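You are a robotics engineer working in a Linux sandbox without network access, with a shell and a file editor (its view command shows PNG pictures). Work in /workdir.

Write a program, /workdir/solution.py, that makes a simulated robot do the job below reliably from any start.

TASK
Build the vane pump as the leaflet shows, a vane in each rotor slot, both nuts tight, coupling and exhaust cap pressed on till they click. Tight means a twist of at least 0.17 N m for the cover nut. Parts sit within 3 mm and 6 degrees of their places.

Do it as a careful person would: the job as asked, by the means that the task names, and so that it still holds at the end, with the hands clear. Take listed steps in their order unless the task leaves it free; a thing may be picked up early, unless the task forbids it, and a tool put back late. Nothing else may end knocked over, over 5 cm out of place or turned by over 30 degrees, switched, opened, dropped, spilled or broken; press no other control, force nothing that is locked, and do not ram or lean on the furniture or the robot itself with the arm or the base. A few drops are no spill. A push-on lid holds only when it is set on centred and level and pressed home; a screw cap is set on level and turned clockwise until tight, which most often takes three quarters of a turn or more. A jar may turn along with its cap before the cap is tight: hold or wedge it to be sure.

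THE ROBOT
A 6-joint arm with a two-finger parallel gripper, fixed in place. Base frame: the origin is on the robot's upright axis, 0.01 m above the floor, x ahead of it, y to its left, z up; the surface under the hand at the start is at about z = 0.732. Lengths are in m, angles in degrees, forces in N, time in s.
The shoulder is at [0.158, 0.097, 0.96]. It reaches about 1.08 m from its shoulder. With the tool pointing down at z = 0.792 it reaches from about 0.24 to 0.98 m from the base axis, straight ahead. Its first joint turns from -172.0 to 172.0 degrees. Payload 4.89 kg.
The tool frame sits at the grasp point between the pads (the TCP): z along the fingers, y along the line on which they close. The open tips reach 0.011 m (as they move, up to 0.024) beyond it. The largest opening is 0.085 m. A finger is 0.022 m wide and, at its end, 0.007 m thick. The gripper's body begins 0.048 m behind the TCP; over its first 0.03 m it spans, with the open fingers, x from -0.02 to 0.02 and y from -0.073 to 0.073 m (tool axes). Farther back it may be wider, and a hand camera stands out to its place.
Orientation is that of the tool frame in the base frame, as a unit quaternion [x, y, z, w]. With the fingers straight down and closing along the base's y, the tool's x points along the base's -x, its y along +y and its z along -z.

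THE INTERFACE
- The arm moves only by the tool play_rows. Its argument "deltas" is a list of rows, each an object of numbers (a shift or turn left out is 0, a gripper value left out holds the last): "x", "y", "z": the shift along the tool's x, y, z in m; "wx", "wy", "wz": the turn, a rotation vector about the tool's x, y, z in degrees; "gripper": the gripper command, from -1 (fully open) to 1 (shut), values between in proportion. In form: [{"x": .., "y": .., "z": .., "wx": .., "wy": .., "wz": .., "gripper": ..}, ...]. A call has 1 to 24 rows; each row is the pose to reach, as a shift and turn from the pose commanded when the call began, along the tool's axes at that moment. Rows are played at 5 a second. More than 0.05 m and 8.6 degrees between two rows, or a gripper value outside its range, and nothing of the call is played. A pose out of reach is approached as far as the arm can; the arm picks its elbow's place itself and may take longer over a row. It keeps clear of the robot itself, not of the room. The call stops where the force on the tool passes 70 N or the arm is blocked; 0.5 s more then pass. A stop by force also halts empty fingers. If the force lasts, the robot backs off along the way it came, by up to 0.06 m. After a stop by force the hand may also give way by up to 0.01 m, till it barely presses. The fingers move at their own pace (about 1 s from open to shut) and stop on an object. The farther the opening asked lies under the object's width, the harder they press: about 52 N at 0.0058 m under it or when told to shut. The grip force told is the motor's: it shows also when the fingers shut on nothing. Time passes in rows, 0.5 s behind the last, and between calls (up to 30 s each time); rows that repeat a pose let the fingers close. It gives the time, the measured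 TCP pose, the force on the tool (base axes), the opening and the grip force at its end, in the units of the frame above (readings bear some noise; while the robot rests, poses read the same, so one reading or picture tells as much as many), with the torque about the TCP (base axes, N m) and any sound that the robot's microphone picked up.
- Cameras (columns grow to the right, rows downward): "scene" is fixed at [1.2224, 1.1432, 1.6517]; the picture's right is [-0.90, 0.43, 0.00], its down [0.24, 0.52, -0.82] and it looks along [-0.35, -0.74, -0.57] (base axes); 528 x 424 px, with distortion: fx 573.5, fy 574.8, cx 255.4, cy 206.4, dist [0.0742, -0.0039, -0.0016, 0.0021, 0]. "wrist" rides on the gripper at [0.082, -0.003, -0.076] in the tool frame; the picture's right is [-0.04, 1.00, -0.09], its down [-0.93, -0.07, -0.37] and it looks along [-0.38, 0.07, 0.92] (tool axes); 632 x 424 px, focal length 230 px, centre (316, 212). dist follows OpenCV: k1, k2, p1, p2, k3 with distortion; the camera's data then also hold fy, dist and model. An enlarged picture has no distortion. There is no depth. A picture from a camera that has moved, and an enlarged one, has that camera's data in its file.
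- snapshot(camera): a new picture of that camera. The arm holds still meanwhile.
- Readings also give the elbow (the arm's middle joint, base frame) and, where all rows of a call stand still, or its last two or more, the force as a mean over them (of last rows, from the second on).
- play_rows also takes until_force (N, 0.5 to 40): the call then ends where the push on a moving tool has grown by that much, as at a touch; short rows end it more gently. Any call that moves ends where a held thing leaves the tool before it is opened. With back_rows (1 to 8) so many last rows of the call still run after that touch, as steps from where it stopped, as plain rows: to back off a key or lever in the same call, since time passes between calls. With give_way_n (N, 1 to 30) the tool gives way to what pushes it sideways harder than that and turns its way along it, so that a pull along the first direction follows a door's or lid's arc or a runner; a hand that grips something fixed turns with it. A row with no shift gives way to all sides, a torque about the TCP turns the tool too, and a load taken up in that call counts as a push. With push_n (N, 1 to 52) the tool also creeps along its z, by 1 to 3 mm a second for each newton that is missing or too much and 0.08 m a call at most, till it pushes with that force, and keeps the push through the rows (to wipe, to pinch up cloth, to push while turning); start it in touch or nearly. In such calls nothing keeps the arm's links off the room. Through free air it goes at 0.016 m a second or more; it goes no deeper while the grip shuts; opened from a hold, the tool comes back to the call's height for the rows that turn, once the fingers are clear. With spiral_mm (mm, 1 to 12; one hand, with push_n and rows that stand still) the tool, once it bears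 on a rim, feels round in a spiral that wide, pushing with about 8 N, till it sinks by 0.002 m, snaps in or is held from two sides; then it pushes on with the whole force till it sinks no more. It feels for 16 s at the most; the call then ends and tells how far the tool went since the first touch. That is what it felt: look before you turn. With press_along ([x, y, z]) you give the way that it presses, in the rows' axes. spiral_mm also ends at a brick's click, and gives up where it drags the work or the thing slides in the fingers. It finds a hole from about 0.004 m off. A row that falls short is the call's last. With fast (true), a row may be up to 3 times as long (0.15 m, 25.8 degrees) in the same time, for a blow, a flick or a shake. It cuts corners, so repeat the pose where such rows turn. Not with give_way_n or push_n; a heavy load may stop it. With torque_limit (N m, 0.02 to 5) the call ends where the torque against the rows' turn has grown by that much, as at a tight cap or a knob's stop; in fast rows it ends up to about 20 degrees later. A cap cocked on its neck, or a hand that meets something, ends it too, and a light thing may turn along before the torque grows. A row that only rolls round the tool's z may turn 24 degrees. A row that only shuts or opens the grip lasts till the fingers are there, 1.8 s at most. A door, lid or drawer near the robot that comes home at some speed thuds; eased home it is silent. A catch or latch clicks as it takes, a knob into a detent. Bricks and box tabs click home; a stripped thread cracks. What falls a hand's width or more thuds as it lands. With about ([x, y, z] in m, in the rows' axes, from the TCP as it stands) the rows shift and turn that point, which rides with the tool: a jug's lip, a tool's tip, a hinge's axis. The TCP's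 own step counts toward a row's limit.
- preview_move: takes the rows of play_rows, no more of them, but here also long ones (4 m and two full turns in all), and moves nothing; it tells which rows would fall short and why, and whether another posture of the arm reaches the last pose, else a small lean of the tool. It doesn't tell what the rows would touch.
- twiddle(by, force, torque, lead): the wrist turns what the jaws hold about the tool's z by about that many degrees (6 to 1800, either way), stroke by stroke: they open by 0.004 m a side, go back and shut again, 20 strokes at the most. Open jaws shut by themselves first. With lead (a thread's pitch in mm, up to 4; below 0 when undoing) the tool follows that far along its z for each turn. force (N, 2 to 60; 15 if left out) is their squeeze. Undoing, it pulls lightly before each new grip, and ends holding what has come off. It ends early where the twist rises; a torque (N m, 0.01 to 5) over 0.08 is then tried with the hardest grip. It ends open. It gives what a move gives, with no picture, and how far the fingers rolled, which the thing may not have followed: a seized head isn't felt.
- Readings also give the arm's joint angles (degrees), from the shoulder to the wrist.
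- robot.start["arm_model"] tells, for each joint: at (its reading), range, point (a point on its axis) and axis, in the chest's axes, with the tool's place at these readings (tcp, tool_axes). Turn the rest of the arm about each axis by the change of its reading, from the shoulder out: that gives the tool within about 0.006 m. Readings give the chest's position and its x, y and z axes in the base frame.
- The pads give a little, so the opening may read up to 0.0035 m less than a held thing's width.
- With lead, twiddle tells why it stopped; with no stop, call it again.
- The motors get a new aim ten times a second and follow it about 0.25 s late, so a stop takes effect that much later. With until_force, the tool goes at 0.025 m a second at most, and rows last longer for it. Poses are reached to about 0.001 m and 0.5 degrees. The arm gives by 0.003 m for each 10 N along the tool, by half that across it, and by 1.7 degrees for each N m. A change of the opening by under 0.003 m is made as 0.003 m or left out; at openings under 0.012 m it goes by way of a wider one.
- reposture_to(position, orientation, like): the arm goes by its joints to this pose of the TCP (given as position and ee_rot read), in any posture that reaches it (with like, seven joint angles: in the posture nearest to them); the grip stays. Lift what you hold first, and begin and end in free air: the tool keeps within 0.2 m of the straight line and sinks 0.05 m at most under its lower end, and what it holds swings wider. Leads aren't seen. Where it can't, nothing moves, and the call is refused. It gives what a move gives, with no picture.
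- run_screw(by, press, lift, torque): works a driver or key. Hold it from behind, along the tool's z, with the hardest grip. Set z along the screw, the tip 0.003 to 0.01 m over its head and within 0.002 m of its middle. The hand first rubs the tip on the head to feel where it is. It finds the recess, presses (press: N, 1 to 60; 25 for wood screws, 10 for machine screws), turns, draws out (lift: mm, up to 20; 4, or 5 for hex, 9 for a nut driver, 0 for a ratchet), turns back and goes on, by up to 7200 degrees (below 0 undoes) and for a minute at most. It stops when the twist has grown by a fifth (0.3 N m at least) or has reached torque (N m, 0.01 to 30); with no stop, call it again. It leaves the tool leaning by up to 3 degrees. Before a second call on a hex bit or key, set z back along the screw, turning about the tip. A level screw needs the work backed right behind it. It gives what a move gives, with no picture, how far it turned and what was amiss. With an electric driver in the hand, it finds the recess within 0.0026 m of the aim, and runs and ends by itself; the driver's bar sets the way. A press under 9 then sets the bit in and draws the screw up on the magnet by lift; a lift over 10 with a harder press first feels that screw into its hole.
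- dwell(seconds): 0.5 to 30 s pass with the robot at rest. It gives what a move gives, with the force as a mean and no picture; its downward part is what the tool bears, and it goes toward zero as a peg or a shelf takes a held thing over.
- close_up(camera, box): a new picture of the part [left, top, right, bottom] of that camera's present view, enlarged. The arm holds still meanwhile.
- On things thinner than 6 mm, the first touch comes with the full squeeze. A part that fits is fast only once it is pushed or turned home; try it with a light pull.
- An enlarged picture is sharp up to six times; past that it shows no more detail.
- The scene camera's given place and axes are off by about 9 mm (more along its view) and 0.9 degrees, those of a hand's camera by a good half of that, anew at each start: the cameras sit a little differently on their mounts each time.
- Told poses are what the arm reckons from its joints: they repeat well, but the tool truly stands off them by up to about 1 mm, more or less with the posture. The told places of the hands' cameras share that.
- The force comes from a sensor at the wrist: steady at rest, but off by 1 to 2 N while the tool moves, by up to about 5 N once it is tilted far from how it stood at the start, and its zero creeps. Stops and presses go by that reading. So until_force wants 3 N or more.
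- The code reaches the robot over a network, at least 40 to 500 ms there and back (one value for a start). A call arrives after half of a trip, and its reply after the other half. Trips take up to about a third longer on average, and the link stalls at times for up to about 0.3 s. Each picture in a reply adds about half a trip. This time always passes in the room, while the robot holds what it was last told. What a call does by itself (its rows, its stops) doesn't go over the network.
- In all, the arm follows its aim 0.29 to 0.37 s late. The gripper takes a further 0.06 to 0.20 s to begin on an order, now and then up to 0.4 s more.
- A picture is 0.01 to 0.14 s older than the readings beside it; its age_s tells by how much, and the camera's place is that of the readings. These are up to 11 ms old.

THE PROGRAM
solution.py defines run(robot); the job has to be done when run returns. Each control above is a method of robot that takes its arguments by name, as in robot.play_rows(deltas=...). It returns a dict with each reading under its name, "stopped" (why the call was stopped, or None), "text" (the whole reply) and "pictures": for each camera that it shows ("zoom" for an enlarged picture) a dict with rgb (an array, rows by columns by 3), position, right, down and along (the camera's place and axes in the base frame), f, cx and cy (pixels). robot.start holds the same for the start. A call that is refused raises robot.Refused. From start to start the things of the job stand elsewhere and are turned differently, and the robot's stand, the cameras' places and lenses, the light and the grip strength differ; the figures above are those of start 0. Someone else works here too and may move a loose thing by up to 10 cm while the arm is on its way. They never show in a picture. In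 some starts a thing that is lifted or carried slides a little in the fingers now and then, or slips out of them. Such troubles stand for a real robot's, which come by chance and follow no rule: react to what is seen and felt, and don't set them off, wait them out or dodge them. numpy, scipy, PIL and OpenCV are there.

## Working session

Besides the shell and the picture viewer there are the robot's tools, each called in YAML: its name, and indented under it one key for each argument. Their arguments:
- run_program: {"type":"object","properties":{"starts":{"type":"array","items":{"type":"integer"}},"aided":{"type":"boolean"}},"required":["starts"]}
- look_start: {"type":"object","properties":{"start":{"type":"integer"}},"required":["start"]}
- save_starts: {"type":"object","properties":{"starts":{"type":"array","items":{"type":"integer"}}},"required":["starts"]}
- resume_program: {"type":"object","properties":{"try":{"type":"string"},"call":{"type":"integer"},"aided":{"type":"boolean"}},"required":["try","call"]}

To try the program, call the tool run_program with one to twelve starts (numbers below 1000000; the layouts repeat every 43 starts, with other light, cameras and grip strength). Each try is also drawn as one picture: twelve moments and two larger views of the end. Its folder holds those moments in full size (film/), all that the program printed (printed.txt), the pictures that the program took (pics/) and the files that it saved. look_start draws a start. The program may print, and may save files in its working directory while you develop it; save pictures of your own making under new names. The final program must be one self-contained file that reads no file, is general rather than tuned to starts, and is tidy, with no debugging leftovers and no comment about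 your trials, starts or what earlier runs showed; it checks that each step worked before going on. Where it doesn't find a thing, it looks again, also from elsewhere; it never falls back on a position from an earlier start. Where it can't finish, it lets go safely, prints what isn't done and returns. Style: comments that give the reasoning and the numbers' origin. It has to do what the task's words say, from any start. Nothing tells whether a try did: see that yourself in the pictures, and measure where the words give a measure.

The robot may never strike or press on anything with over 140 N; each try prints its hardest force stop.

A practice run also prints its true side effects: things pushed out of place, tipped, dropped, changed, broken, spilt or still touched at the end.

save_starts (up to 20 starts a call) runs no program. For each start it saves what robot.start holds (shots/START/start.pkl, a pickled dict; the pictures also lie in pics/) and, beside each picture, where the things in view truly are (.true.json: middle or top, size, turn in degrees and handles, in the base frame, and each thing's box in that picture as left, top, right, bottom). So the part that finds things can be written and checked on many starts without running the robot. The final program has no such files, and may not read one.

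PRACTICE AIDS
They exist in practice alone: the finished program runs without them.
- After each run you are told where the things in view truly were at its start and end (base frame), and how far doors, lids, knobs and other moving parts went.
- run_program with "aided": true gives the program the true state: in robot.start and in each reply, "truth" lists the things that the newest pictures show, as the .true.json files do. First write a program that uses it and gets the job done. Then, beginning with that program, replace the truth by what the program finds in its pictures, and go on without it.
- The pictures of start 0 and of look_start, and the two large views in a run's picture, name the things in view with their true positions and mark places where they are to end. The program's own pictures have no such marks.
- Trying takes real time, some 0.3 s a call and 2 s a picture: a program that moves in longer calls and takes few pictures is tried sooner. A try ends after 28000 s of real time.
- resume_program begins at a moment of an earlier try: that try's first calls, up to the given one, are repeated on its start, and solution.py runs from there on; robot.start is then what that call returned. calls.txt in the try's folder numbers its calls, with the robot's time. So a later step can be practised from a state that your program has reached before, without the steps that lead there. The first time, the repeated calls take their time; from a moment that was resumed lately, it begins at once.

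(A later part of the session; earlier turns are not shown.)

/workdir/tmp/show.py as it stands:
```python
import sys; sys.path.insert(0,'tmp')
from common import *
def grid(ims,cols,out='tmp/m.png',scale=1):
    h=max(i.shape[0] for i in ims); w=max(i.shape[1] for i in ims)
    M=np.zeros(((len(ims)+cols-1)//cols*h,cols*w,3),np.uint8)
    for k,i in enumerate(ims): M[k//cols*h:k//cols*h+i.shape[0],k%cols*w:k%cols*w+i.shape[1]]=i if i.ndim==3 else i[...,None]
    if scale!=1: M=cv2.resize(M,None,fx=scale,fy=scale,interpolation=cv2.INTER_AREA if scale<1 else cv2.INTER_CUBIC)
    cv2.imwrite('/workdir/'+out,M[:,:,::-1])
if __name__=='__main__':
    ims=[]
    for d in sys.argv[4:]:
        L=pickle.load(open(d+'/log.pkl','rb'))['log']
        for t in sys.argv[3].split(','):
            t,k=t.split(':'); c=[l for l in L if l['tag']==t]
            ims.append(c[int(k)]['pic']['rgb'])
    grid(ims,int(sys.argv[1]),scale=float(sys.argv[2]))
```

```bash
cd /workdir && head -c 29000 dev/f_job.py
```

```text
# --------------------------------------------------------------------- job

ROUND = range(0, 360, 15)
ACROSS_FLANGE = [side + off for side in (90, 270) for off in (0, -12, 12, -24, 24)]     # on its two arcs

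# Ways to hold a part, in mm in its own frame: the point between the pads, the closing
# directions, the width, the contact's half breadth and its span of heights, how low the
# fingertips may come on the upright part, and a penalty for a second choice.
Grip = namedtuple("Grip", "x y angles width breadth low high floor penalty")
GRIPS = {
    "rotor": [Grip(0, 0, (0, 90, 180, 270), 38.1, 0, 1, 26, 6, 0), Grip(0, 0, ROUND, 38.4, 0, 1, 26, 6, 0.3)],
    # Out at the arm's limit only a grip on the wall, one finger in the bore, may lean the right way.
    "stator": [Grip(0, 0, ACROSS_FLANGE, 55.8, 0, 0, 27, 6, 0),
               Grip(35.3, 0, (0, 180), 30, 0, 12, 27, 13, 2), Grip(-35.3, 0, (0, 180), 30, 0, 12, 27, 13, 2)],
    "cover": [Grip(0, 0, ACROSS_FLANGE, 55.8, 0, 0, 7.7, 0, 0), Grip(0, 3.3, ROUND, 24.8, 0, 7.7, 16.5, 8.5, 0.5)],
    "vane": [Grip(0, 0, (90, 270), 3.9, 5, 0, 27, 12, 0), Grip(0, 0, (0, 180), 11.5, 1.6, 0, 27, 12, 0)],
    "nut": [Grip(0, 0, ROUND, 24.2, 0, 7, 19, 6, 0)],
    "coupling": [Grip(0, 0, ROUND, 25.7, 0, 0, 23, 5, 0)],
    "cap": [Grip(0, 0, ROUND, 20.7, 0, 0, 20, 4, 0)],
    "strainer": [Grip(0, 0, ROUND, 22.5, 0, 13, 22, 14.5, 0)],
}
LEANS = (0, 10, -10, 20, -20, 28, -28, 35, -35, 42, -42, 48, -48, 55, -55, 60, -60)
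REVERSIBLE = ("rotor", "stator", "vane")    # the same either way up

# A grasp: the tool's pose, the opening before it, the part's width in it, the part's own
# direction that is to point up when it is let go, and whether it can go straight to its seat.
Grasp = namedtuple("Grasp", "cost pose opening width up direct")

# A part's place in the pump, in mm in the frame of the Thing that it is set on: x, y and the
# height of its foot when home, the turns that fit, and how far above home it meets its guide,
# comes to rest unpressed, and may be let go to slide the rest of the way.
Seat = namedtuple("Seat", "on x y z yaws entry rests slides")

THREAD_LEAD = 1.0       # mm a turn
TWIST = 0.3             # N m: well over the 0.17 asked for, and half of what the pads can pass on
TRIES = 10              # grasps for one part, those that only set it up or bring it nearer included


class Job:
    def __init__(self, robot):
        self.arm = Arm(robot)
        self.bench = Bench(self.arm)
        self.grasp = None

    def home(self, seat, yaw):
        return seat.on.pose @ level(np.array([seat.x, seat.y, seat.z]) * MM * self.bench.scale, yaw)

    def above(self, T, mm):
        return shifted(T, UP * mm * MM * self.bench.scale)

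    # ---- planning

    def holds(self, thing):
        """Every way to put the pads on a part as it lies, cheapest first: (cost, tool pose, width, ups)."""
        k, P, ways = self.bench.scale * MM, thing.pose, []
        upright = P[2, 2] > 0.9
        for grip in GRIPS[thing.kind]:
            tip = tip_reach(grip.width * k)
            floor = thing.foot + max(0.7 * MM, grip.floor * k * upright)
            for angle, lean in itertools.product(grip.angles, LEANS):
                across = P[:3, :3] @ toward(angle)
                R = tool_axes(bearing(across) + 90, lean * toward(bearing(across)))
                posture = Posture(pose(apply(P, np.array([grip.x, grip.y, grip.low]) * k) - tip * R[:, 2], R))
                if abs(across[2]) > 0.2 or posture.stretch > LONGEST_STRETCH + 0.02 or abs(posture.roll) > 172:
                    continue
                if upright:
                    ups = [UP] if abs(lean) > 20 else []    # a far part is brought near and taken anew
                elif P[2, 2] < -0.9:
                    ups = [toward(angle + 90), toward(angle - 90)]      # first on to its side
                else:
                    ups = [UP, -UP] if thing.kind in REVERSIBLE else [UP]
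                cost = (grip.penalty + 3 * bool(ups) + abs(lean) / 15 + (abs(posture.roll) / 250) ** 2
                        + ramp(posture.stretch, 0.78, 0.82))
                contact = apply(P, [(np.array([grip.x, grip.y, z]) + b * toward(angle + 90)) * k
                                    for z in np.arange(grip.low + 0.5, grip.high) for b in (-grip.breadth, 0, grip.breadth)])
                for z, aside in itertools.product(np.arange(grip.high - 3, grip.low - 2, -2.5), (0, -4, 4, -8, 8)):
                    p = apply(P, np.array([grip.x, grip.y, z]) * k) - R @ [aside * MM, 0, tip - 2 * MM]
                    too_low = floor - (p[2] + tip * R[2, 2] - 11 * MM * abs(R[2, 0]))
                    p[2] += max(too_low, 0)
                    x, _, depth = ((contact - p) @ R).T
                    length = np.sum((np.abs(x) < 10.7 * MM) & (depth < tip)) / 3     # mm of contact on a pad
                    if length >= 2 and not (upright and too_low > 2.5 * k):
                        ways.append((cost + 14 / min(length, 18) + abs(aside) / 30, pose(p, R), grip.width * k, ups))
        return sorted(ways, key=lambda way: way[0])

    def placing(self, hold, width, opening, seats):
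        """The seat and turn with the most room for the hand: (room, seat, the part's pose there)."""
        choices = [(seat, self.home(seat, yaw)) for seat in seats for yaw in seat.yaws]
        best = (-1.0, None, None)
        for seat, home in sorted(choices, key=lambda choice: abs(Posture(choice[1] @ inv(hold)).roll)):
            T = self.above(home @ inv(hold), max(seat.rests, seat.slides, 2))
            if Posture(self.above(T, seat.entry + 25)).possible:
                room = min(self.bench.room(T, width), self.bench.room(T, opening))
                best = max(best, (room, seat, home), key=lambda choice: choice[0])
                if room >= 1:
                    break
        return best

    def plan(self, thing, seats):
        """The best grasp of a part, or None."""
        bench, best = self.bench, None
        for cost, T, width, ups in self.holds(thing):
            if best and cost >= best.cost:
                break
            opening, hold = width + (4 if thing.kind == "vane" else 7) * MM, inv(T) @ thing.pose
            here = bench.room(T, opening, thing)
            if here < 0.2 or best and cost + 2 * (1 - here) >= best.cost:
                continue
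            there, up = (-1.0 if ups else self.placing(hold, width, opening, seats)[0]), UP
            direct = there >= 0.3
            if not direct:
                cost += 0 if ups else 3
                hand = Hand.at(opening)
                points = apply(inv(hold), hand.points)
                there, up = max(((min(1.0, ((points @ up - (thing.shape.corners @ up).min() + 1.8 * MM) / hand.gaps).min()), up)
                                 for up in ups or [UP]), key=lambda choice: choice[0])
            cost += 2 * (1 - here) + 2 * (1 - there)
            if (direct or there > 0.8) and (best is None or cost < best.cost):
                best = Grasp(cost, T, opening, width, up, direct)
        return best

    # ---- handling

    @staticmethod
    def standoff(T):
        """Back along the fingers till they are 45 mm higher, above all that lies on the table."""
        return shifted(T, T[:3, 2] * 0.045 / T[2, 2])

    def pick(self, kind, seats):
        arm, bench = self.arm, self.bench
        plans = [(self.plan(thing, seats), thing) for thing in bench.of_kind(kind)]
        grasp, thing = min(plans, key=lambda plan: plan[0].cost if plan[0] else np.inf)
        if grasp:
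            bench.travel(self.standoff(grasp.pose), grasp.opening)
            bench.measure(thing)
            first, grasp = grasp, self.plan(thing, seats)
        if not grasp:
            bench.loose.remove(thing)
            raise Lost(f"the fingers have no room round the {kind}", thing.middle)
        T, self.grasp = grasp.pose, grasp
        if norm(turn_vector(T[:3, :3].T @ first.pose[:3, :3])) > 8 or grasp.opening != first.opening:
            bench.travel(self.standoff(T), grasp.opening)
        tips = apply(T, Hand.at(grasp.opening).points)[:, 2].min()
        rise = max(solid.top for solid in thing.solids) - tips + 3 * MM
        start = shifted(T, T[:3, 2] * rise / T[2, 2])
        arm.move(shifted(start, UP * 6 * MM))
        arm.settle(start)
        if arm.feel(T, 5) and norm((arm.pose - T)[:3, 3]) > 1.5 * MM:
            arm.move(self.standoff(T), step=0.015)
            bench.loose.remove(thing)
            raise Lost(f"the fingers met something on the way down to the {kind}", thing.middle)
        arm.grip(0)
        if abs(arm.opening - grasp.width) > 2.5 * MM + grasp.width / 20:
            self.release()
            bench.loose.remove(thing)
            raise Lost(f"the fingers did not close on the {kind}", thing.middle)
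        bench.loose.remove(thing)
        hold = inv(arm.pose) @ thing.pose
        hold[1, 3] = (inv(T) @ thing.pose)[1, 3]    # closing has centred it between the pads
        arm.held = Thing(kind, thing.shape, hold)
        arm.move(within_reach(shifted(arm.aim, UP * 0.045)), step=0.015)

    def release(self):
        """Opens just enough, and draws the hand back."""
        self.arm.held = None
        self.arm.grip(self.grasp.opening)
        self.arm.move(self.standoff(self.arm.aim), step=0.015)

    def measure_hold(self):
        """Measures how the part sits in the fingers, where it may have slid."""
        arm, held = self.arm, self.arm.held
        T, axes = arm.pose @ held.pose, arm.pose[:3, :3]
        view = arm.close_up(around(apply(arm.pose, held.middle), max(held.shape.radius, 0.014) + 8 * MM))
        pads = apply(arm.pose, [0, 0, tip_reach(arm.opening) - 5 * MM])
        best = fit([view], held.shape, T, (0.5, 0.3, 0.3, 0.3, 0.4, 2), 1.5 * MM, arm.solids(), axes)
        for shift, pitch in itertools.product((0, -3, 3, 6), (0, -8, 8)):
            start = shifted(turned(T, axes[:, 1] * pitch, pads), axes @ [0.7, 0, 0.7] * shift * MM)
            other, share = fit([view], held.shape, start, (3, 0.3, 3, 1, 6, 6), 3 * MM, arm.solids(), axes)
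            if share - 0.08 > best[1]:      # only a clearly better fit shows a slide
                best = (other, share - 0.08)
        held.put(inv(arm.pose) @ best[0])
        return best[1]

    def put_down(self):
        """Sets the held part on a free piece of table within easy reach. Returns the place."""
        arm, bench, held = self.arm, self.bench, self.arm.held
        free = np.min([solid.gap(bench.spots) for solid in bench.solids()], 0) - held.shape.radius
        cost = (4 * ramp(free, 0.06, 0.01) + 4 * ramp(norm((bench.spots - SHOULDER)[:, :2], axis=1), 0.8, 0.9)
                + 3 * norm(bench.spots - arm.pose[:3, 3], axis=1))

        def tool_pose(spot, yaw):
            axes = axes_now @ held.pose[:3, :3]
            R = turn(UP * yaw) @ turn(swing(axes @ self.grasp.up, UP)) @ axes
            return held.shape.resting(R, spot, bench.table) @ inv(held.pose)

        axes_now, refused = arm.pose[:3, :3], []
        for spot in bench.spots[np.argsort(cost)[:60]]:
            if any(norm(spot - other) < 0.05 for other in refused):
                continue
            for yaw in sorted(range(-165, 181, 15), key=abs):
                T = shifted(tool_pose(spot, yaw), UP * 3 * MM)
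                if bench.room(T, self.grasp.opening) < 1 or not Posture(shifted(T, UP * 0.1)).possible:
                    continue
                bench.travel(shifted(T, UP * 0.04))
                self.measure_hold()
                T = tool_pose(spot, yaw)
                arm.move(shifted(T, UP * 0.035))
                arm.feel(shifted(T, -UP * 4 * MM), 4)
                if arm.pose[2, 3] - T[2, 3] < 3 * MM:
                    self.release()
                    return spot
                refused.append(spot)
                arm.move(shifted(T, UP * 0.045))
                break
        raise Trouble(f"there is no free place to put the {held.kind} down")

    def insert(self, seats):
        """Sets the held part on a seat and lets go. Returns the seat and the part's pose when home."""
        arm, bench, held, grasp = self.arm, self.bench, self.arm.held, self.grasp
        for attempt in range(3):
            room, seat, home = self.placing(held.pose, grasp.width, grasp.opening, seats)
            if room < 0.15:
                break
            bench.travel(self.above(home @ inv(held.pose), seat.entry + 22))
            self.measure_hold()
            T = home @ inv(held.pose)
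            lowest = next((mm for mm in np.arange(-2, seat.entry - 2, 0.5)
                           if min(bench.room(self.above(T, max(mm, 1)), w) for w in (grasp.width, grasp.opening)) > 0.2), None)
            if lowest is None:
                continue
            arm.move(self.above(T, seat.entry + 9))
            # Seat and part are measured from one posture, so that the arm's own error drops out.
            view = arm.close_up(apply(seat.on.pose, seat.on.shape.corners * 1.1))
            seen, share = fit([view], seat.on.shape, seat.on.pose, (0.5, 0.5, 0, 0, 0, 0.2), MM,
                              arm.solids() + bench.solids(seat.on) + held.shape.at(arm.pose @ held.pose))
            if share > 0.35:
                T = seen @ inv(seat.on.pose) @ T
            arm.settle(self.above(T, seat.entry + 2))
            if self.lower(T, lowest, max(lowest, seat.rests) + 1.5, search=attempt > 0):
                self.release()
                return seat, home
            arm.move(self.above(T, seat.entry + 22), step=0.01)
        raise Trouble(f"the {held.kind} did not go on")

    def lower(self, T, lowest, enough, search):
        """Lowers the held part toward its home pose T. Returns whether it got down far enough."""
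        arm = self.arm

        def is_down():
            return arm.pose[2, 3] < self.above(T, enough)[2, 3]

        arm.feel(self.above(T, lowest), 6)
        if search and not is_down():
            arm.play([arm.aim] * 4, push_n=10, spiral_mm=2.5, press_along=(-UP @ T[:3, :3]).tolist())
            if not is_down():
                arm.feel(shifted(arm.pose, UP * (self.above(T, lowest) - arm.pose)[2, 3]), 6)
        return is_down()

    def seen_on(self, kind, T):
        """The part as a Thing, if a picture shows it within 2.5 mm of a pose; else None."""
        arm, shape = self.arm, self.bench.shapes[kind]
        view = arm.close_up(around(apply(T, shape.middle), max(shape.radius, 0.014) + 8 * MM))
        quality, seen = locate(view, shape, [T], 4 * MM, arm.solids() + self.bench.solids())
        return Thing(kind, shape, seen) if quality > 0.25 and norm((seen - T)[:3, 3]) < 2.5 * MM else None

    def find_seated(self, kind, seats):
        """Looks at the pump from two sides for a part on one of the seats. Returns (seat, Thing) or None."""
        bench = self.bench
        for spin in (0, 90):
            bench.look_down(self.home(seats[0], 0)[:3, 3] - 0.03 * toward(bench.front + spin), 0.03, 0.2, bench.front + spin)
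            for seat in seats:
                thing = self.seen_on(kind, self.above(self.home(seat, seat.yaws[0]), seat.rests))
                if thing:
                    return seat, thing
        return None

    def set_on(self, kind, seats):
        """Brings one part of a kind to one of the seats, which is then struck off. Returns the seat and the part."""
        arm, bench, near = self.arm, self.bench, None
        for _ in range(TRIES):
            if near is not None or not bench.of_kind(kind):
                bench.search(kind, near)
            if not bench.of_kind(kind):
                raise Trouble(f"no {kind} was found")
            try:
                try:
                    self.pick(kind, seats)
                    near = self.insert(seats)[1][:3, 3] if self.grasp.direct else self.put_down()
                except Trouble as trouble:
                    if not arm.held:
                        raise
                    print(f"{trouble}; taking it anew")
                    near = self.put_down()
            except Lost as lost:
                print(f"{lost}; looking for it")
                near = lost.place
            if min(norm((self.home(seat, 0)[:3, 3] - near)[:2]) for seat in seats) < 0.02:
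                seated = self.find_seated(kind, seats)
                if seated:
                    seats.remove(seated[0])
                    bench.fitted.append(seated[1])
                    return seated
        raise Trouble(f"the {kind} could not be fitted")

    def straight_over(self, thing, height, openings, roll):
        """The tool on a fitted part's axis with its tips at a height, turned to where it has most room."""
        poses = [pose(np.r_[thing.pose[:2, 3], height + tip_reach(openings[0])], tool_axes(heading)) for heading in ROUND]
        return max(poses, key=lambda T: self.bench.room(T, openings[1], thing, margin=6 * MM) - abs(Posture(T).roll - roll) / 400)

    def tighten(self, seat, nut):
        """Runs a nut down its stud, then measures the twist that it holds."""
        arm, bench, k = self.arm, self.bench, self.bench.scale * MM
        width, home = GRIPS["nut"][0].width * k, self.home(seat, 0)
        # Tips 10.5 mm up the nut stay above the cover's boss when it is down.
        T = self.straight_over(nut, nut.pose[2, 3] + 10.5 * k, (width, width + 8 * MM), -50)
        bench.travel(shifted(T, UP * 0.03), width + 8 * MM)
        arm.settle(shifted(T, UP * 0.012))
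        arm.feel(T, 5)
        for _ in range(4):
            reply = arm.note(arm.robot.twiddle(by=1080, force=15, torque=TWIST, lead=THREAD_LEAD))
            if reply["stopped"]:
                break
        arm.grip(0)
        rest, twist = arm.moment[2], 0.0
        for _ in range(15):
            arm.play([turned(arm.aim, -UP * 2.5, arm.aim[:3, 3])] * 2)
            twist = arm.moment[2] - rest
            if twist > TWIST:
                break
        arm.grip(width + 8 * MM)
        arm.move(self.standoff(arm.aim), step=0.015)
        nut.put(home)
        if twist <= TWIST or not self.seen_on("nut", home):
            raise Trouble(f"a nut is not down and tight (twist {twist:.2f} N m)")
        print(f"nut tight at {twist:.2f} N m")

    def press(self, seat, thing):
        """Presses a push fit home with the shut fingertips; in the grip it would slide before it clicks."""
        arm, bench = self.arm, self.bench
        T = self.straight_over(thing, self.home(seat, 0)[2, 3] + thing.shape.height, (0, 0), 0)
        bench.travel(self.above(T, seat.rests + 20), 0)
        arm.feel(self.above(T, -2), 4)
        for force in (20, 35, 52, 52):      # such fits take up to 45 N
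            if any("snap" in sound or "click" in sound for sound in arm.sounds):
                break
            arm.play([arm.aim] * 8, push_n=force)
        short = arm.pose[2, 3] - T[2, 3]
        arm.move(self.above(T, 60), step=0.015)
        thing.put(self.home(seat, 0))
        if short > 1.2 * MM:
            raise Trouble(f"the {thing.kind} stands {short / MM:.1f} mm short of home")

    # ---- the leaflet's steps

    def steps(self):
        """Does the job, and yields the name of each step when it is done."""
        bench = self.bench
        bench.find_pump()
        bench.survey()
        base, cover = bench.base, DECK + 27.5
        squares = [SQUARE_YAW + quarter for quarter in (0, 90, 180, 270)]
        _, rotor = self.set_on("rotor", [Seat(base, 0, SHAFT_Y, DECK, squares, SHAFT_TOP - DECK, 0, 0)])
        yield "rotor"
        self.set_on("stator", [Seat(base, 0, STUD_Y, DECK, (0, 180), STUD_TOP - DECK, 0, 0)])
        yield "stator"
        slots = [Seat(rotor, *13.8 * toward(angle)[:2], 0.3, (angle, angle + 180), 27.2, 0, 18) for angle in (0, 90, 180, 270)]
        while slots:
            self.set_on("vane", slots)
            yield "vane"
        self.set_on("cover", [Seat(base, 0, STUD_Y, cover, (0,), SHAFT_TOP - cover, 0, 0)])
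        yield "cover"
        studs = [Seat(base, x, STUD_Y, cover + 7.7, ROUND, STUD_TOP - cover - 7.7, 5.1, 0) for x in (STUD_X, -STUD_X)]
        while studs:
            self.tighten(*self.set_on("nut", studs))
            yield "nut"
        for kind, seat in (("coupling", Seat(base, 0, SHAFT_Y, 86, ROUND, SHAFT_TOP - 86, 7.5, 0)),
                           ("cap", Seat(base, PORT_X, PORT_Y, 52, ROUND, NIPPLE_TOP - 52, 1.7, 0))):
            self.arm.sounds.clear()
            self.press(*self.set_on(kind, [seat]))
            yield kind
        self.set_on("strainer", [Seat(base, -PORT_X, PORT_Y, INLET_TOP - 13.2, ROUND, 13.2, 0, 0)])
        yield "strainer"

    def stand_clear(self):
        """Puts down what is still held, and lifts the open hand well above the work."""
        arm, bench = self.arm, self.bench
        if bench.base is None:
            return
        try:
            if arm.held:
                self.put_down()
        except Trouble as trouble:
            print(trouble)
            if arm.held:
                arm.feel(shifted(arm.pose, UP * (bench.table - arm.pose[2, 3])), 4)
                self.release()
        arm.move(within_reach(shifted(arm.aim, UP * max(0.0, bench.table + 0.25 - arm.aim[2, 3]))))
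        bench.travel(within_reach(pose(apply(bench.base.pose, [0, -0.12, 0.36]), tool_axes(bench.front))), FULL_OPENING)


def run(robot):
    job = Job(robot)
    to_do = ["rotor", "stator"] + 4 * ["vane"] + ["cover", "nut", "nut", "coupling", "cap", "strainer"]
    try:
        for done in job.steps():
            to_do.remove(done)
    except (Trouble, robot.Refused) as trouble:
        print(f"Stopped: {trouble}.")
    try:
        job.stand_clear()
    except (Trouble, robot.Refused) as trouble:
        print(f"The hand may not be clear: {trouble}.")
    print("Not fitted: " + ", ".join(to_do) + "." if to_do else "The pump is built.")
```

```bash
cd /workdir && cat dev/x_dbg.py tmp/lib.py tmp/ed.py tmp/pics.py; cat runs/018_start11/events.txt | head -150
```

```text
# ---- dev only: logs calls and method results
import pickle,time as _t,traceback
LOG=[];EV=[];TAG=[''];np.set_printoptions(suppress=True,precision=1,linewidth=200)
NAMES={'slotted rotor':'rotor','iron stator':'stator','pump cover':'cover','pump vane':'vane','inlet strainer':'strainer','cover nut':'nut','drive coupling':'coupling','exhaust cap':'cap','vane holder':'holder','leaflet':'leaflet'}
def ev(*a): EV.append(f"{len(LOG)} "+' '.join(f'{x:.2f}' if isinstance(x,float) else str(x) for x in a))
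class Spy:
    def __init__(s,robot): s.r=robot;s.start=robot.start;s.Refused=robot.Refused
    def __getattr__(s,name):
        f=getattr(s.r,name)
        def call(**kw):
            r=f(**kw);q=dict(r);q['pictures']={k:dict(p,rgb=cv2.imencode('.jpg',np.asarray(p['rgb']),[1,95])[1]) for k,p in r['pictures'].items()}
            LOG.append(dict(call=name,kw=kw,reply=q,tag=TAG[-1]))
            x=[l[:200] for l in r['text'].split('\n') if name not in('close_up','snapshot') and 'as was asked' not in l and l.split(':')[0] not in('mean force',"joints allow a turn about the tool's z of",'time','position','ee_rot','contact_force','moment','grip_width','grip_force','joint angles','elbow','chest position','chest axes')]
            if x: ev('   !',TAG[-1],x)
            return r
        return call
JOB=[]
def truth(kind,T,shape):
    c=apply(T,shape.middle);ts=[t for t in LOG[-1]['reply'].get('truth') or [] if NAMES.get(t['name'])==kind]
    if not ts: return ''
    t=min(ts,key=lambda t:norm(t['centre']-c))
    return f"err{(c-t['centre'])/MM} yaw{wrap(yaw_of(T)-t['yaw']-90*(kind=='vane'),KINDS[kind].period or 1e-3):.0f} tilt{angle_between(T[:3,2],UP):.0f}/{t['tilt']}"
def pf(p): return (apply(inv(JOB[0].bench.base.pose),p)/MM).round()
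def hook(cls,name,after=None,before=None):
    f=getattr(cls,name)
    def g(*a,**k):
        TAG.append(name);b=before(*a) if before else None;t=_t.process_time()
        try: r=f(*a,**k)
        except Trouble as e:
            if not hasattr(e,'told'): e.told=1;ev('RAISE',name,e)
            raise
        finally: TAG.pop()
        if after: after(r,b,*a)
        if name=='plan' and _t.process_time()-t>3: ev('slow plan',_t.process_time()-t)
        return r
    setattr(cls,name,g)
hook(Job,'__init__',lambda r,b,s,*a:JOB.append(s))
hook(Bench,'find_pump',lambda r,b,s:ev('pump',s.base.pose[:3,3]/MM,float(yaw_of(s.base.pose)),float(s.scale)))
hook(Bench,'admit',lambda r,b,s,t:t and ev('  admit' if r else '  reject',t.kind,float(t.quality),pf(t.middle),truth(t.kind,t.pose,t.shape) if r else ''))
hook(Bench,'survey',lambda r,b,s:ev('survey missing',{k:s.missing(k) for k in KINDS if s.missing(k)},'leaflets',len(s.leaflets)))
hook(Bench,'search',lambda r,b,s,k,*a:ev('SEARCH',k,r))
hook(Bench,'scan');hook(Bench,'examine');hook(Bench,'travel');hook(Job,'insert');hook(Job,'tighten',lambda *a:ev('tight'));hook(Job,'press',lambda r,b,s,seat,t:ev('pressed',truth(t.kind,t.pose,t.shape)))
hook(Bench,'measure',lambda r,b,s,t:ev('measure',t.kind,LAST[0],(t.middle-b)/MM,truth(t.kind,t.pose,t.shape)),lambda s,t:t.middle)
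hook(Job,'pick',lambda r,b,s,k,*a:ev('picked',k,'cost',float(s.grasp.cost),'lean',round(norm(heading_and_lean(s.grasp.pose)[1])),'direct',s.grasp.direct,'w',s.arm.opening/MM,'H',s.arm.held.middle/MM))
hook(Job,'measure_hold',lambda r,b,s:ev('  hold',float(r),(s.arm.held.middle-apply(b,s.arm.held.shape.middle))/MM,turn_vector(s.arm.held.pose[:3,:3]@b[:3,:3].T),truth(s.arm.held.kind,s.arm.pose@s.arm.held.pose,s.arm.held.shape)) or LOG[-1].update(H0=b,H=s.arm.held.pose,T=s.arm.pose,w=s.arm.opening,kind=s.arm.held.kind),lambda s:s.arm.held.pose)
hook(Job,'lower',lambda r,b,s,T,lo,en:ev('  lower' if r else '  LOWER FAILED',(s.arm.pose-T)[:3,3]/MM,float(lo),float(en),'sight',b),lambda *a:LASTFIT[0])
hook(Job,'put_down',lambda r,b,s:ev('put_down',pf(r)))
hook(Job,'seen_on',lambda r,b,s,k,T:ev('  seen' if r else '  unseen',k,LAST[0],(LAST[1]-T)[:2,3]/MM,truth(k,LAST[1],s.bench.shapes[k]) if r else ''))
LAST=[0,0];LASTFIT=[0];_locate=locate;_fit=fit
def locate(*a):
    r=_locate(*a);LAST[:]=float(r[0]),r[1];return r
def fit(v,s,T,*a):
    r=_fit(v,s,T,*a);LASTFIT[0]=f'{r[1]:.2f} {(r[0]-T)[:2,3]/MM}';return r
_run=run
def run(robot):
    t=_t.time()
    try: _run(Spy(robot))
    except Exception: print(traceback.format_exc()[-900:])
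    j=JOB[0];b=j.bench
    print('real %d cpu %d'%(_t.time()-t,_t.process_time()))
    open('events.txt','w').write('\n'.join(EV)+'\n')
    pickle.dump(dict(log=LOG,E=j.arm.mount_error,mount=j.arm.mount,B=b.base and b.base.pose,s=b.scale,leaflets=[l.corners for l in b.leaflets],loose=[(t.kind,t.pose) for t in b.loose],fitted=[(t.kind,t.pose) for t in b.fitted]),open('log.pkl','wb'))
import sys,glob,pickle,time; sys.path[:0]=['/workdir/tmp']
exec(''.join(open(f).read() for f in sorted(glob.glob('/workdir/dev/[a-f]_*.py'))))
from show import grid
def draw(view,items,im=None,r=1):
    im=np.clip(view.image,0,255).astype(np.uint8).copy() if im is None else im
    for P,c in items:
        for p in view.project(P):
            if r: cv2.circle(im,tuple(np.clip(np.round(p),-9999,9999).astype(int).tolist()),r,c,-1)
            elif 0<=p[0]<im.shape[1]-1 and 0<=p[1]<im.shape[0]-1: im[int(round(p[1])),int(round(p[0]))]=c
    return im
def truths(D):
    th={(t['name'],tuple(t['centre'])):t for l in D['log'] for t in l['truth']}
    names={'slotted rotor':'rotor','iron stator':'stator','pump cover':'cover','pump vane':'vane','inlet strainer':'strainer','cover nut':'nut','drive coupling':'coupling','exhaust cap':'cap','vane holder':'holder','leaflet':'leaflet'}
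    return [dict(t,kind=names[t['name']]) for t in th.values() if t['name'] in names]
np.set_printoptions(suppress=True,precision=2,linewidth=200)
def load(run):
    return pickle.load(open(glob.glob('/workdir/runs/'+run+'/log.pkl')[0],'rb'))
def view_of(D,n):
    p=list(D['log'][n-1]['reply']['pictures'].values())[0]
    return View.of(dict(p,rgb=cv2.imdecode(p['rgb'],1)),D['E'])
def pose_at(D,n):
    r=[l['reply'] for l in D['log'][:n] if 'position' in l['reply']][-1]
    return pose(r["position"], Rotation.from_quat(r["ee_rot"]).as_matrix()),r['grip_width']
def sub(f,a,b):
    p='/workdir/dev/'+f;s=open(p).read()
    assert s.count(a)==1,(f,s.count(a),a)
    open(p,'w').write(s.replace(a,b))
from lib import *
import fnmatch
# pics.py cols scale run pattern...   (call numbers as in events.txt)
L=pickle.load(open('runs/'+sys.argv[3]+'/log.pkl','rb'))['log'];ims=[]
for i,l in enumerate(L,1):
    if l['call'] in('close_up','snapshot') and any(fnmatch.fnmatch(l['tag'],p) or p==str(i) or '-' in p and int(p.split('-')[0])<=i<=int(p.split('-')[1]) for p in sys.argv[4:]):
        im=cv2.imdecode(list(l['reply']['pictures'].values())[0]['rgb'],1);cv2.putText(im,f"{i} {l['tag']}",(4,22),0,0.8,(255,0,255),2);ims.append(im)
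grid(ims,int(sys.argv[1]),scale=float(sys.argv[2]))
25 pump [781.7 -65.1 749.7] -96.40 1.00
29   admit cover 0.80 [-317. -105.    8.] err[-0.6  0.6 -0. ] yaw0 tilt0/0
30   reject stator 0.13 [-244.   20.   14.] 
31   admit holder 0.41 [-232.   21.    8.] err[ 1.3 -1.5 -0.1] yaw-1 tilt0/0
32   reject rotor 0.23 [-270.   31.   27.] 
33   reject rotor 0.25 [-208.  -14.   27.] 
34   reject rotor 0.25 [-216.   -8.   27.] 
35   reject rotor 0.25 [-244.   24.   27.] 
36   admit strainer 0.85 [-149.  -85.   11.] err[-1.   0.5 -0.3] yaw0 tilt0/0
37   reject coupling 0.12 [-237.   25.   21.] 
38   admit vane 0.73 [-231.   16.   21.] err[-0.2  0.8 -0.1] yaw2 tilt0/0
40   admit vane 0.73 [-281.   61.   21.] err[-0.5  0.9 -0.1] yaw1 tilt0/0
41   admit vane 0.66 [-189.   -8.   21.] err[-0.5  0.1 -0.1] yaw-0 tilt0/0
43   admit vane 0.58 [-255.   41.   21.] err[-0.2  0.7 -0.1] yaw1 tilt0/0
45   reject vane 0.08 [25. 31. 54.] 
48   admit stator 0.97 [184. -74.  14.] err[ 0.   0.6 -0.5] yaw0 tilt0/0
49   reject rotor 0.15 [-260.   31.   21.] 
50   reject rotor 0.23 [-205.   -3.   27.] 
51   reject rotor 0.17 [-199.   -5.   27.] 
52   reject rotor 0.18 [-227.   10.   21.] 
53   admit nut 0.80 [ -27. -183.   10.] err[-0.6  0.4 -0.6] yaw0 tilt0/0
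54   admit nut 0.71 [  72. -209.   10.] err[-0.6  0.3 -0.6] yaw0 tilt0/0
55   admit cap 0.97 [ 177. -179.   10.] err[-0.4  0.9 -0.1] yaw0 tilt0/0
59   reject holder 0.21 [ 231. -251.    8.] 
60   admit rotor 0.70 [ 297. -184.   14.] err[-0.3  1.2 -0.7] yaw0 tilt0/0
61   admit coupling 0.81 [380. -93.  12.] err[-0.2  0.5 -0.7] yaw0 tilt0/0
61 survey missing {} leaflets 2
63 measure rotor 0.58 [ 1.1 -0.2  0. ] err[ 0.8  1.  -0.7] yaw0 tilt0/0
68 picked rotor cost 0.79 lean 0 direct True w 37.80 H [ 0.5  0.  15.4]
70   hold 0.89 [ 0.   0.4 -0.4] [-0.   0.2  0.1] err[ 0.6  0.3 -0.8] yaw-0 tilt0/0
77   lower [ 0.2 -0.3 -0.1] -2.00 1.50 sight 0.91 [ 0.  -0.2]
82   seen rotor 0.88 [-0.4  0. ] err[-0.4  1.2  0. ] yaw-0 tilt0/0
84 measure stator 0.89 [ 0.9  0.4 -0. ] err[ 0.9  1.  -0.5] yaw0 tilt0/0
91 picked stator cost 0.78 lean 0 direct True w 55.80 H [-0.1  0.1 13.5]
95   hold 0.93 [-0.2  0.3 -0.4] [ 0.  -0.1  0.1] err[ 0.9  0.2 -0.6] yaw-1 tilt0/0
99   lower [ 0.1 -0.4 -0. ] -2.00 1.50 sight 0.80 [ 0.2 -0.2]
103   seen stator 0.84 [-0.1  0.4] err[-0.4  0.9  0.2] yaw0 tilt0/0
105 measure vane 0.55 [ 0.4  0.6 -0. ] err[ 0.2  1.3 -0.1] yaw1 tilt0/0
113 picked vane cost 1.08 lean 0 direct True w 3.50 H [-3.2  0.1 22.5]
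117   hold 0.55 [0.7 0.  0.2] [-0.   0.1  0. ] err[ 0.3  0.3 -0.1] yaw1 tilt0/0
124   lower [ 0.  -0.1 16.6] 16.00 17.50 sight 0.00 [0. 0.]
128   unseen vane 0.00 [0. 0.] 
129   unseen vane 0.00 [0. 0.] 
130   unseen vane 0.00 [0. 0.] 
131   unseen vane 0.00 [0. 0.] 
133   unseen vane 0.00 [0. 0.] 
134   unseen vane 0.00 [0. 0.] 
135   unseen vane 0.00 [0. 0.] 
136   unseen vane 0.00 [0. 0.] 
139   reject vane 0.06 [36. 28. 54.] 
156   reject vane 0.16 [ 172. -180.    6.] 
159   reject vane 0.04 [34. 27. 54.] 
163 SEARCH vane False
165 measure vane 0.57 [ 0.8  0.3 -0. ] err[ 0.3  1.2 -0.1] yaw0 tilt0/0
173 picked vane cost 1.09 lean 0 direct True w 3.50 H [-4.3 -0.  22.5]
177   hold 0.41 [ 3.5 -0.2  4.5] [  0.8 -17.3  -0.2] err[ 2.2  2.1 -5.3] yaw0 tilt17/0
181   hold 0.63 [ 0.4  0.4 -3. ] [-1.  -5.3 -1.4] err[ 2.6  3.1 -0.5] yaw2 tilt6/17
181 RAISE insert the vane did not go on
185   hold 0.74 [ 0.1 -0.   0.2] [ 0.3 -1.  -1.7] err[ 3.7  2.8 -1.2] yaw3 tilt1/23
189 put_down [160. -40.   3.]
192   admit vane 0.63 [171. -52.   6.] err[ 0.4  1.2 -0.5] yaw75 tilt90/90
194   reject vane 0.04 [35. 31. 54.] 
194 SEARCH vane True
196 measure vane 0.70 [ 0.6  0.3 -0. ] err[ 0.1  0.4 -0.1] yaw1 tilt0/0
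204 picked vane cost 1.09 lean 0 direct True w 3.50 H [-3.3 -0.  22.2]
208   hold 0.50 [ 2.  -0.1  2.2] [ 0.6 -8.9 -0.1] err[ 1.3  1.8 -2.6] yaw-0 tilt9/1
208 RAISE insert the vane did not go on
212   hold 0.69 [ 1.1  0.3 -1. ] [ -0.5 -13.3  -3.4] err[ 2.2  2.7 -1.1] yaw3 tilt13/9
216 put_down [-120. -160.    3.]
219   admit vane 0.64 [-113. -168.    6.] err[ 0.4  0.6 -0.5] yaw64 tilt90/90
219 SEARCH vane True
221 measure vane 0.55 [ 0.5  0.2 -0. ] err[ 0.3  1.1 -0.1] yaw1 tilt0/0
229 picked vane cost 1.13 lean 0 direct True w 3.50 H [-4.1  0.1 22.7]
233   hold 0.63 [0.6 0.2 0.1] [-0.   0.1  0.8] err[ 0.3  1.5 -0.8] yaw-1 tilt0/0
240   lower [ 0.2 -0.3 16.4] 16.00 17.50 sight 0.00 [0. 0.]
244   unseen vane 0.00 [0. 0.] 
245   unseen vane 0.00 [0. 0.] 
246   unseen vane 0.00 [0. 0.] 
247   unseen vane 0.00 [0. 0.] 
249   unseen vane 0.00 [0. 0.] 
250   unseen vane 0.00 [0. 0.] 
251   unseen vane 0.00 [0. 0.] 
252   unseen vane 0.00 [0. 0.] 
255   reject vane 0.03 [35. 27. 54.] 
274   reject vane 0.05 [34. 27. 54.] 
278 SEARCH vane False
280 measure vane 0.77 [ 0.4  0.8 -0. ] err[ 0.8  1.4 -0.5] yaw-4 tilt90/90
285 picked vane cost 6.35 lean 28 direct False w 3.90 H [-0.7 -0.  24.9]
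287   hold 0.69 [-0.6  0.1 -0.1] [-0.   0.1  1. ] err[ 0.1  0.9 -1.9] yaw-1 tilt179/0
291 put_down [-120. -160.    3.]
294   admit vane 0.72 [-121. -160.   14.] err[ 0.4  0.7 -0.8] yaw-5 tilt0/0
294 SEARCH vane True
296 measure vane 0.73 [ 0.2  0.4 -0. ] err[ 0.6  1.1 -0.8] yaw-0 tilt0/0
304 picked vane cost 1.15 lean 0 direct True w 3.50 H [-4.   0.  22.5]
308   hold 0.59 [0.5 0.  0.5] [-0.1  8.1 -0.6] err[-0.3  1.2 -1.1] yaw0 tilt9/0
313   LOWER FAILED [-0.2 -0.  25. ] 18.00 19.50 sight 0.00 [0. 0.]
318   hold 0.65 [ 2.2 -0.2  1.8] [0.5 9.3 1.5] err[ 0.8 -0.3 -2.8] yaw-1 tilt9/8
326    ! lower ['the tool went since the first touch: [0.0021, -0.0023, -0.0064]', 'stopped in row 4: it sank and bears again, or is held from two sides; the commanded pose is now the measured one']
326 RAISE lower stopped in row 4: it sank and bears again, or is held from two sides; the commanded pose is now the measured one
330   hold 0.59 [-4.6  0.  -1.5] [ -0.4 -15.1   1. ] err[-1.8  2.9 -1. ] yaw-2 tilt15/17
334 put_down [-120. -160.    3.]
337   admit vane 0.79 [-119. -159.   14.] err[ 0.3  0.9 -0.8] yaw3 tilt0/0
337 SEARCH vane True
339 measure vane 0.78 [ 0.2 -0.4 -0. ] err[ 0.5  0.5 -0.8] yaw1 tilt0/0
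344 picked vane cost 1.09 lean 0 direct True w 3.50 H [-3.9 -0.1 22.5]
348   hold 0.43 [ 3.6 -0.1  5.2] [  0.6 -18.3  -0.2] err[ 2.   3.3 -5.8] yaw1 tilt18/1
352   hold 0.63 [ 2.3  0.4 -4.3] [  0.2 -12.   -4.7] err[ 4.1  4.5 -0.5] yaw5 tilt12/18
357    ! lower ['the tool went since the first touch: [0.0025, 0.0004, 0.0004]', 'stopped in row 4: it sank and bears again, or is held from two sides; the commanded pose is now the measured one']
357 RAISE lower stopped in row 4: it sank and bears again, or is held from two sides; the commanded pose is now the measured one
361   hold 0.75 [-0.1 -0.  -0. ] [ 0.  -0.  -0.5] err[4.8 3.1 1.1] yaw6 tilt0/30
365 put_down [  40. -140.    3.]
368   admit vane 0.70 [  50. -153.    6.] err[-0.3  1.3 -0.5] yaw34 tilt90/90
368 SEARCH vane True
370 measure vane 0.65 [ 1.1  0.6 -0. ] err[ 0.8  1.9 -0.5] yaw-36 tilt90/90
375 picked vane cost 6.35 lean 28 direct False w 3.90 H [-1. -0. 25.]
377   hold 0.60 [-0.4  0.1 -0.1] [-0.   0.   0.7] err[ 0.1  0.1 -1.9] yaw-1 tilt179/0
381 put_down [  40. -140.    3.]
384   admit vane 0.59 [  40. -140.   14.] err[ 0.1  1.2 -0.8] yaw1 tilt0/0
384 SEARCH vane True
386 measure vane 0.73 [-0.  -0.5  0. ] err[ 0.1  0.7 -0.8] yaw1 tilt0/0
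391 picked vane cost 1.13 lean 0 direct True w 3.50 H [-3.6  0.  22.3]
396   hold 0.50 [ 5.4 -0.2  5.5] [ 1.3  5.9 -0.9] err[ 3.8 -3.3 -6.2] yaw0 tilt6/0
396 RAISE insert the vane did not go on
400   hold 0.15 [ 7.1 -0.4  8.4] [-1.1  6.6  1.9] err[  6.8  -7.6 -15.3] yaw-1 tilt7/6
404 put_down [-120. -160.    3.]
407   admit vane 0.78 [-129. -169.   14.] err[ 0.   1.5 -0.8] yaw4 tilt0/0
407 SEARCH vane True
409 measure vane 0.81 [ 0.4 -0.6 -0. ] err[ 0.4  0.9 -0.8] yaw1 tilt0/0
417 picked vane cost 1.10 lean 0 direct True w 3.50 H [-3.9 -0.1 23.1]
421   hold 0.59 [ 0.   0.1 -0. ] [-0.   0.   1.1] err[ 0.4  0.6 -0.9] yaw-1 tilt0/0
426   LOWER FAILED [-0.1  0.1 25.9] 15.50 17.00 sight 0.00 [0. 0.]
431   hold 0.42 [-0.4 -0.1 -0.1] [-0.4  1.2  1. ] err[ 0.2  1.  -0.8] yaw-2 tilt2/1
439    ! lower ['the tool went since the first touch: [0.0011, 0.0, 0.0001]']
440   LOWER FAILED [ 1.3  0.2 25.8] 16.00 17.50 sight 0.00 [0. 0.]
445   hold 0.54 [0.2 0.2 0.1] [-0.4  3.1  1.9] err[-0.   1.  -1.1] yaw-3 tilt3/1
453    ! lower ['the tool went since the first touch: [0.0023, -0.002, -0.0006]']
454   LOWER FAILED [ 1.7 -1.6 25.8] 17.00 18.50 sight 0.00 [0. 0.]
455 RAISE insert the vane did not go on
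459   hold 0.44 [-2.3 -0.2  0.7] [-0.4  5.5 -3.2] err[ 2.2 -1.9 -1.5] yaw-1 tilt6/4
463 put_down [-120. -160.    3.]
```

```bash
cd /workdir && grep -v "reject\|unseen" runs/018_start1/events.txt | cut -c1-170 | sed -n 14,100p; python tmp/pics.py 3 0.8 018_start11 117 177 208 233 308 348
```

```text
54   admit nut 0.77 [152.   0.  10.] err[ 0.7 -1.1 -0.6] yaw0 tilt0/0
57 survey missing {} leaflets 2
59 measure rotor 0.53 [ 0.7  1.3 -0. ] err[-0.2 -0.  -0.5] yaw0 tilt0/0
64 picked rotor cost 0.78 lean 0 direct True w 38.90 H [-0.2  0.  15.1]
67   hold 0.79 [-0.   0.1  2.9] [0.1 0.3 0.8] err[0.4 0.2 0. ] yaw1 tilt1/0
71   lower [ 0.2 -0.5 -0.1] -2.00 1.50 sight 0.95 [ 0.1 -0.1]
76   seen rotor 0.90 [-0.3 -0.5] err[-0.7 -0.7  0.2] yaw0 tilt0/0
78 measure stator 0.88 [-1.1  1.7  0. ] err[ 0.1  0.2 -0.4] yaw0 tilt0/0
86 picked stator cost 0.79 lean 0 direct True w 57.10 H [ 0.  -0.1 13.1]
90   hold 0.96 [-0.3  0.3 -0.5] [ 0.1 -0.2 -0. ] err[ 0.4 -0.8 -0.5] yaw0 tilt0/0
97   lower [ 0.2 -0.5  0.2] -2.00 1.50 sight 0.89 [0.1 0.1]
101   seen stator 0.90 [-0.7  0.2] err[-0.4  0.2 -0.7] yaw1 tilt0/0
103 measure vane 0.62 [-0.3  0.8  0. ] err[ 0.5 -0.  -0.7] yaw-0 tilt0/0
109 picked vane cost 1.09 lean 0 direct True w 4.10 H [-4.2 -0.  23. ]
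113   hold 0.43 [-0.1 -0.2  0. ] [ 0.  -0.  -0.5] err[ 0.8 -0.7 -0.5] yaw1 tilt0/0
120   lower [-0.2 -0.3 16.3] 15.50 17.00 sight 0.00 [0. 0.]
155   admit vane 0.45 [38. 41. 48.] err[ 68.4 -51.5  -7.9] yaw53 tilt90/0
156 SEARCH vane True
158 measure vane 0.68 [-0.8  0.8 -0. ] err[ 0.1 -0.3 -0.7] yaw-0 tilt0/0
163 picked vane cost 1.10 lean 0 direct True w 4.10 H [-3.5  0.  22.9]
164    ! travel ['heard: thud', 'stopped in row 4: the held thing left the tool; the commanded pose is now the measured one']
164 RAISE travel the vane slipped out of the fingers
168   admit vane 0.72 [-162.   24.   22.] err[ 0.6 -0.2 -0.7] yaw4 tilt0/0
169 SEARCH vane True
171 measure vane 0.54 [ 4.2 -2.4 -7.9] err[ 4.8 -2.5 -8.6] yaw-0 tilt0/0
178 RAISE pick the fingers met something on the way down to the vane
182   admit vane 0.77 [-162.   23.   22.] err[-0.4 -0.7 -0.7] yaw4 tilt0/0
184 SEARCH vane True
186 measure vane 0.62 [ 0.3  0.3 -0. ] err[-0.2 -0.4 -0.7] yaw1 tilt0/0
191 picked vane cost 1.10 lean 0 direct True w 4.10 H [-4.2  0.1 22.2]
195   hold 0.85 [-0.2 -0.4 -0. ] [-0.1 -0.1 -0.7] err[ 0.1  0.4 -0.7] yaw1 tilt0/0
202   lower [-0.1  0.2 17. ] 16.50 18.00 sight 0.00 [0. 0.]
253 SEARCH vane False
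255 measure vane 0.58 [-0.3  0.5 -0. ] err[ 0.7  0.4 -0.7] yaw-0 tilt0/0
262 picked vane cost 3.17 lean 0 direct True w 4.10 H [ 7.8 -0.  23. ]
266   hold 0.68 [-0.6  0.   0.2] [-0.1 -0.9  2.8] err[ 1.  -0.2 -1.3] yaw-3 tilt1/0
273   LOWER FAILED [ 0.6  0.1 26.5] 16.00 17.50 sight 0.00 [0. 0.]
278   hold 0.68 [-0.1  0.1 -0. ] [ 0. -0. -0.] err[ 0.2 -1.  -0.5] yaw-3 tilt0/1
283    ! lower ['the tool went since the first touch: [0.0006, -0.0018, -0.0001]']
284   LOWER FAILED [ 0.8 -2.2 26.3] 16.00 17.50 sight 0.00 [0. 0.]
289   hold 0.76 [ 0.4 -0.3  0.1] [ 0.1  0.  -2.4] err[ 0.4 -0.5 -1.2] yaw-0 tilt1/1
294    ! lower ['the tool went since the first touch: [-0.0008, 0.001, -0.0001]']
295   LOWER FAILED [-0.2  1.2 26.3] 16.00 17.50 sight 0.00 [0. 0.]
296 RAISE insert the vane did not go on
300   hold 0.72 [0.4 0.3 5.1] [  0.  -17.2   1.9] err[ 0.2 -0.2 -5.9] yaw-3 tilt17/1
304 put_down [  60. -140.    3.]
307   admit vane 0.85 [  59. -142.   14.] err[ 0.3 -1.  -0.6] yaw3 tilt0/0
308 SEARCH vane True
310 measure vane 0.83 [-0.   0.3  0. ] err[ 0.2  0.7 -0.7] yaw0 tilt0/0
318 picked vane cost 1.08 lean 0 direct True w 4.10 H [-3.8  0.  22.5]
320    ! travel ['heard: thud', 'stopped in row 7: the held thing left the tool; the commanded pose is now the measured one']
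320 RAISE travel the vane slipped out of the fingers
323   admit vane 0.75 [-106.  -17.    2.] err[-0.   0.5 -0.4] yaw0 tilt90/90
324 SEARCH vane True
326 measure vane 0.60 [ 0.3  0.4 -0. ] err[ 0.6 -0.6 -0.6] yaw1 tilt0/0
332    ! pick ['stopped in row 5: the held thing left the tool; the commanded pose is now the measured one']
332 RAISE pick the vane slipped out of the fingers
335   admit vane 0.85 [  59. -143.   14.] err[-0.1 -0.1 -0.6] yaw3 tilt0/0
335 SEARCH vane True
337 measure vane 0.64 [ 0.3  0.5 -0. ] err[ 0.2  0.3 -0.6] yaw1 tilt0/0
343 picked vane cost 1.09 lean 0 direct True w 4.10 H [-4.4  0.  22.8]
347   hold 0.55 [5.  0.1 4.4] [  0.  -33.3  -1.4] err[-3.3  3.6 -5.9] yaw2 tilt33/1
351   hold 0.49 [-0.7 -0.1 -0.6] [-0.1 -1.3 -3. ] err[-3.8  4.5 -2.3] yaw4 tilt2/33
356    ! lower ['the tool went since the first touch: [-0.0008, 0.0011, -0.0005]']
357   LOWER FAILED [-0.1  0.1 26.2] 18.50 20.00 sight 0.00 [0. 0.]
358 RAISE insert the vane did not go on
362   hold 0.65 [ 0.1 -0.4 -0.4] [-0.4  0.7  3.2] err[-2.7  5.5 -1.7] yaw1 tilt1/34
366 put_down [  60. -140.    3.]
369   admit vane 0.67 [  75. -133.    6.] err[-0.4 -0.7 -0.5] yaw-1 tilt90/90
369 SEARCH vane True
371 measure vane 0.70 [ 0.6  0.1 -0. ] err[ 0.3 -0.6 -0.5] yaw-58 tilt90/90
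379 picked vane cost 6.31 lean 28 direct False w 4.10 H [-1.6 -0.  25.1]
381   hold 0.66 [-1.9 -0.2  1.9] [-0.6 -0.6  1.1] err[-0.6  1.1 -3.6] yaw-1 tilt1/180
385 put_down [  60. -140.    3.]
388   admit vane 0.87 [  62. -139.   14.] err[ 0.  -0.3 -0.6] yaw2 tilt0/180
388 SEARCH vane True
390 measure vane 0.70 [ 0.6 -0.1 -0. ] err[ 0.6 -0.4 -0.6] yaw1 tilt0/180
395 picked vane cost 1.11 lean 0 direct True w 4.10 H [-4.   0.  22.1]
400   hold 0.75 [-0.1 -0.3  0. ] [-0.  -0.1 -0.5] err[-0.6  1.  -0.8] yaw1 tilt0/180
407   LOWER FAILED [ 0.1 -0.1 26.8] 16.50 18.00 sight 0.00 [0. 0.]
412   hold 0.81 [-0.  0.  0.] [-0.  -0.1 -0.2] err[-0.3  0.8 -0.7] yaw1 tilt0/180
417    ! lower ['the tool went since the first touch: [0.0002, 0.0024, 0.0]']
418   LOWER FAILED [ 0.3  2.5 26.4] 16.50 18.00 sight 0.00 [0. 0.]
423   hold 0.80 [-0. -0.  0.] [ 0.  -0.1  0.2] err[-0.5  1.4 -1.1] yaw1 tilt0/180
431    ! lower ['the tool went since the first touch: [0.0009, 0.0003, 0.0]']
432   LOWER FAILED [ 1.2  0.2 26.7] 16.50 18.00 sight 0.00 [0. 0.]
433 RAISE insert the vane did not go on
```

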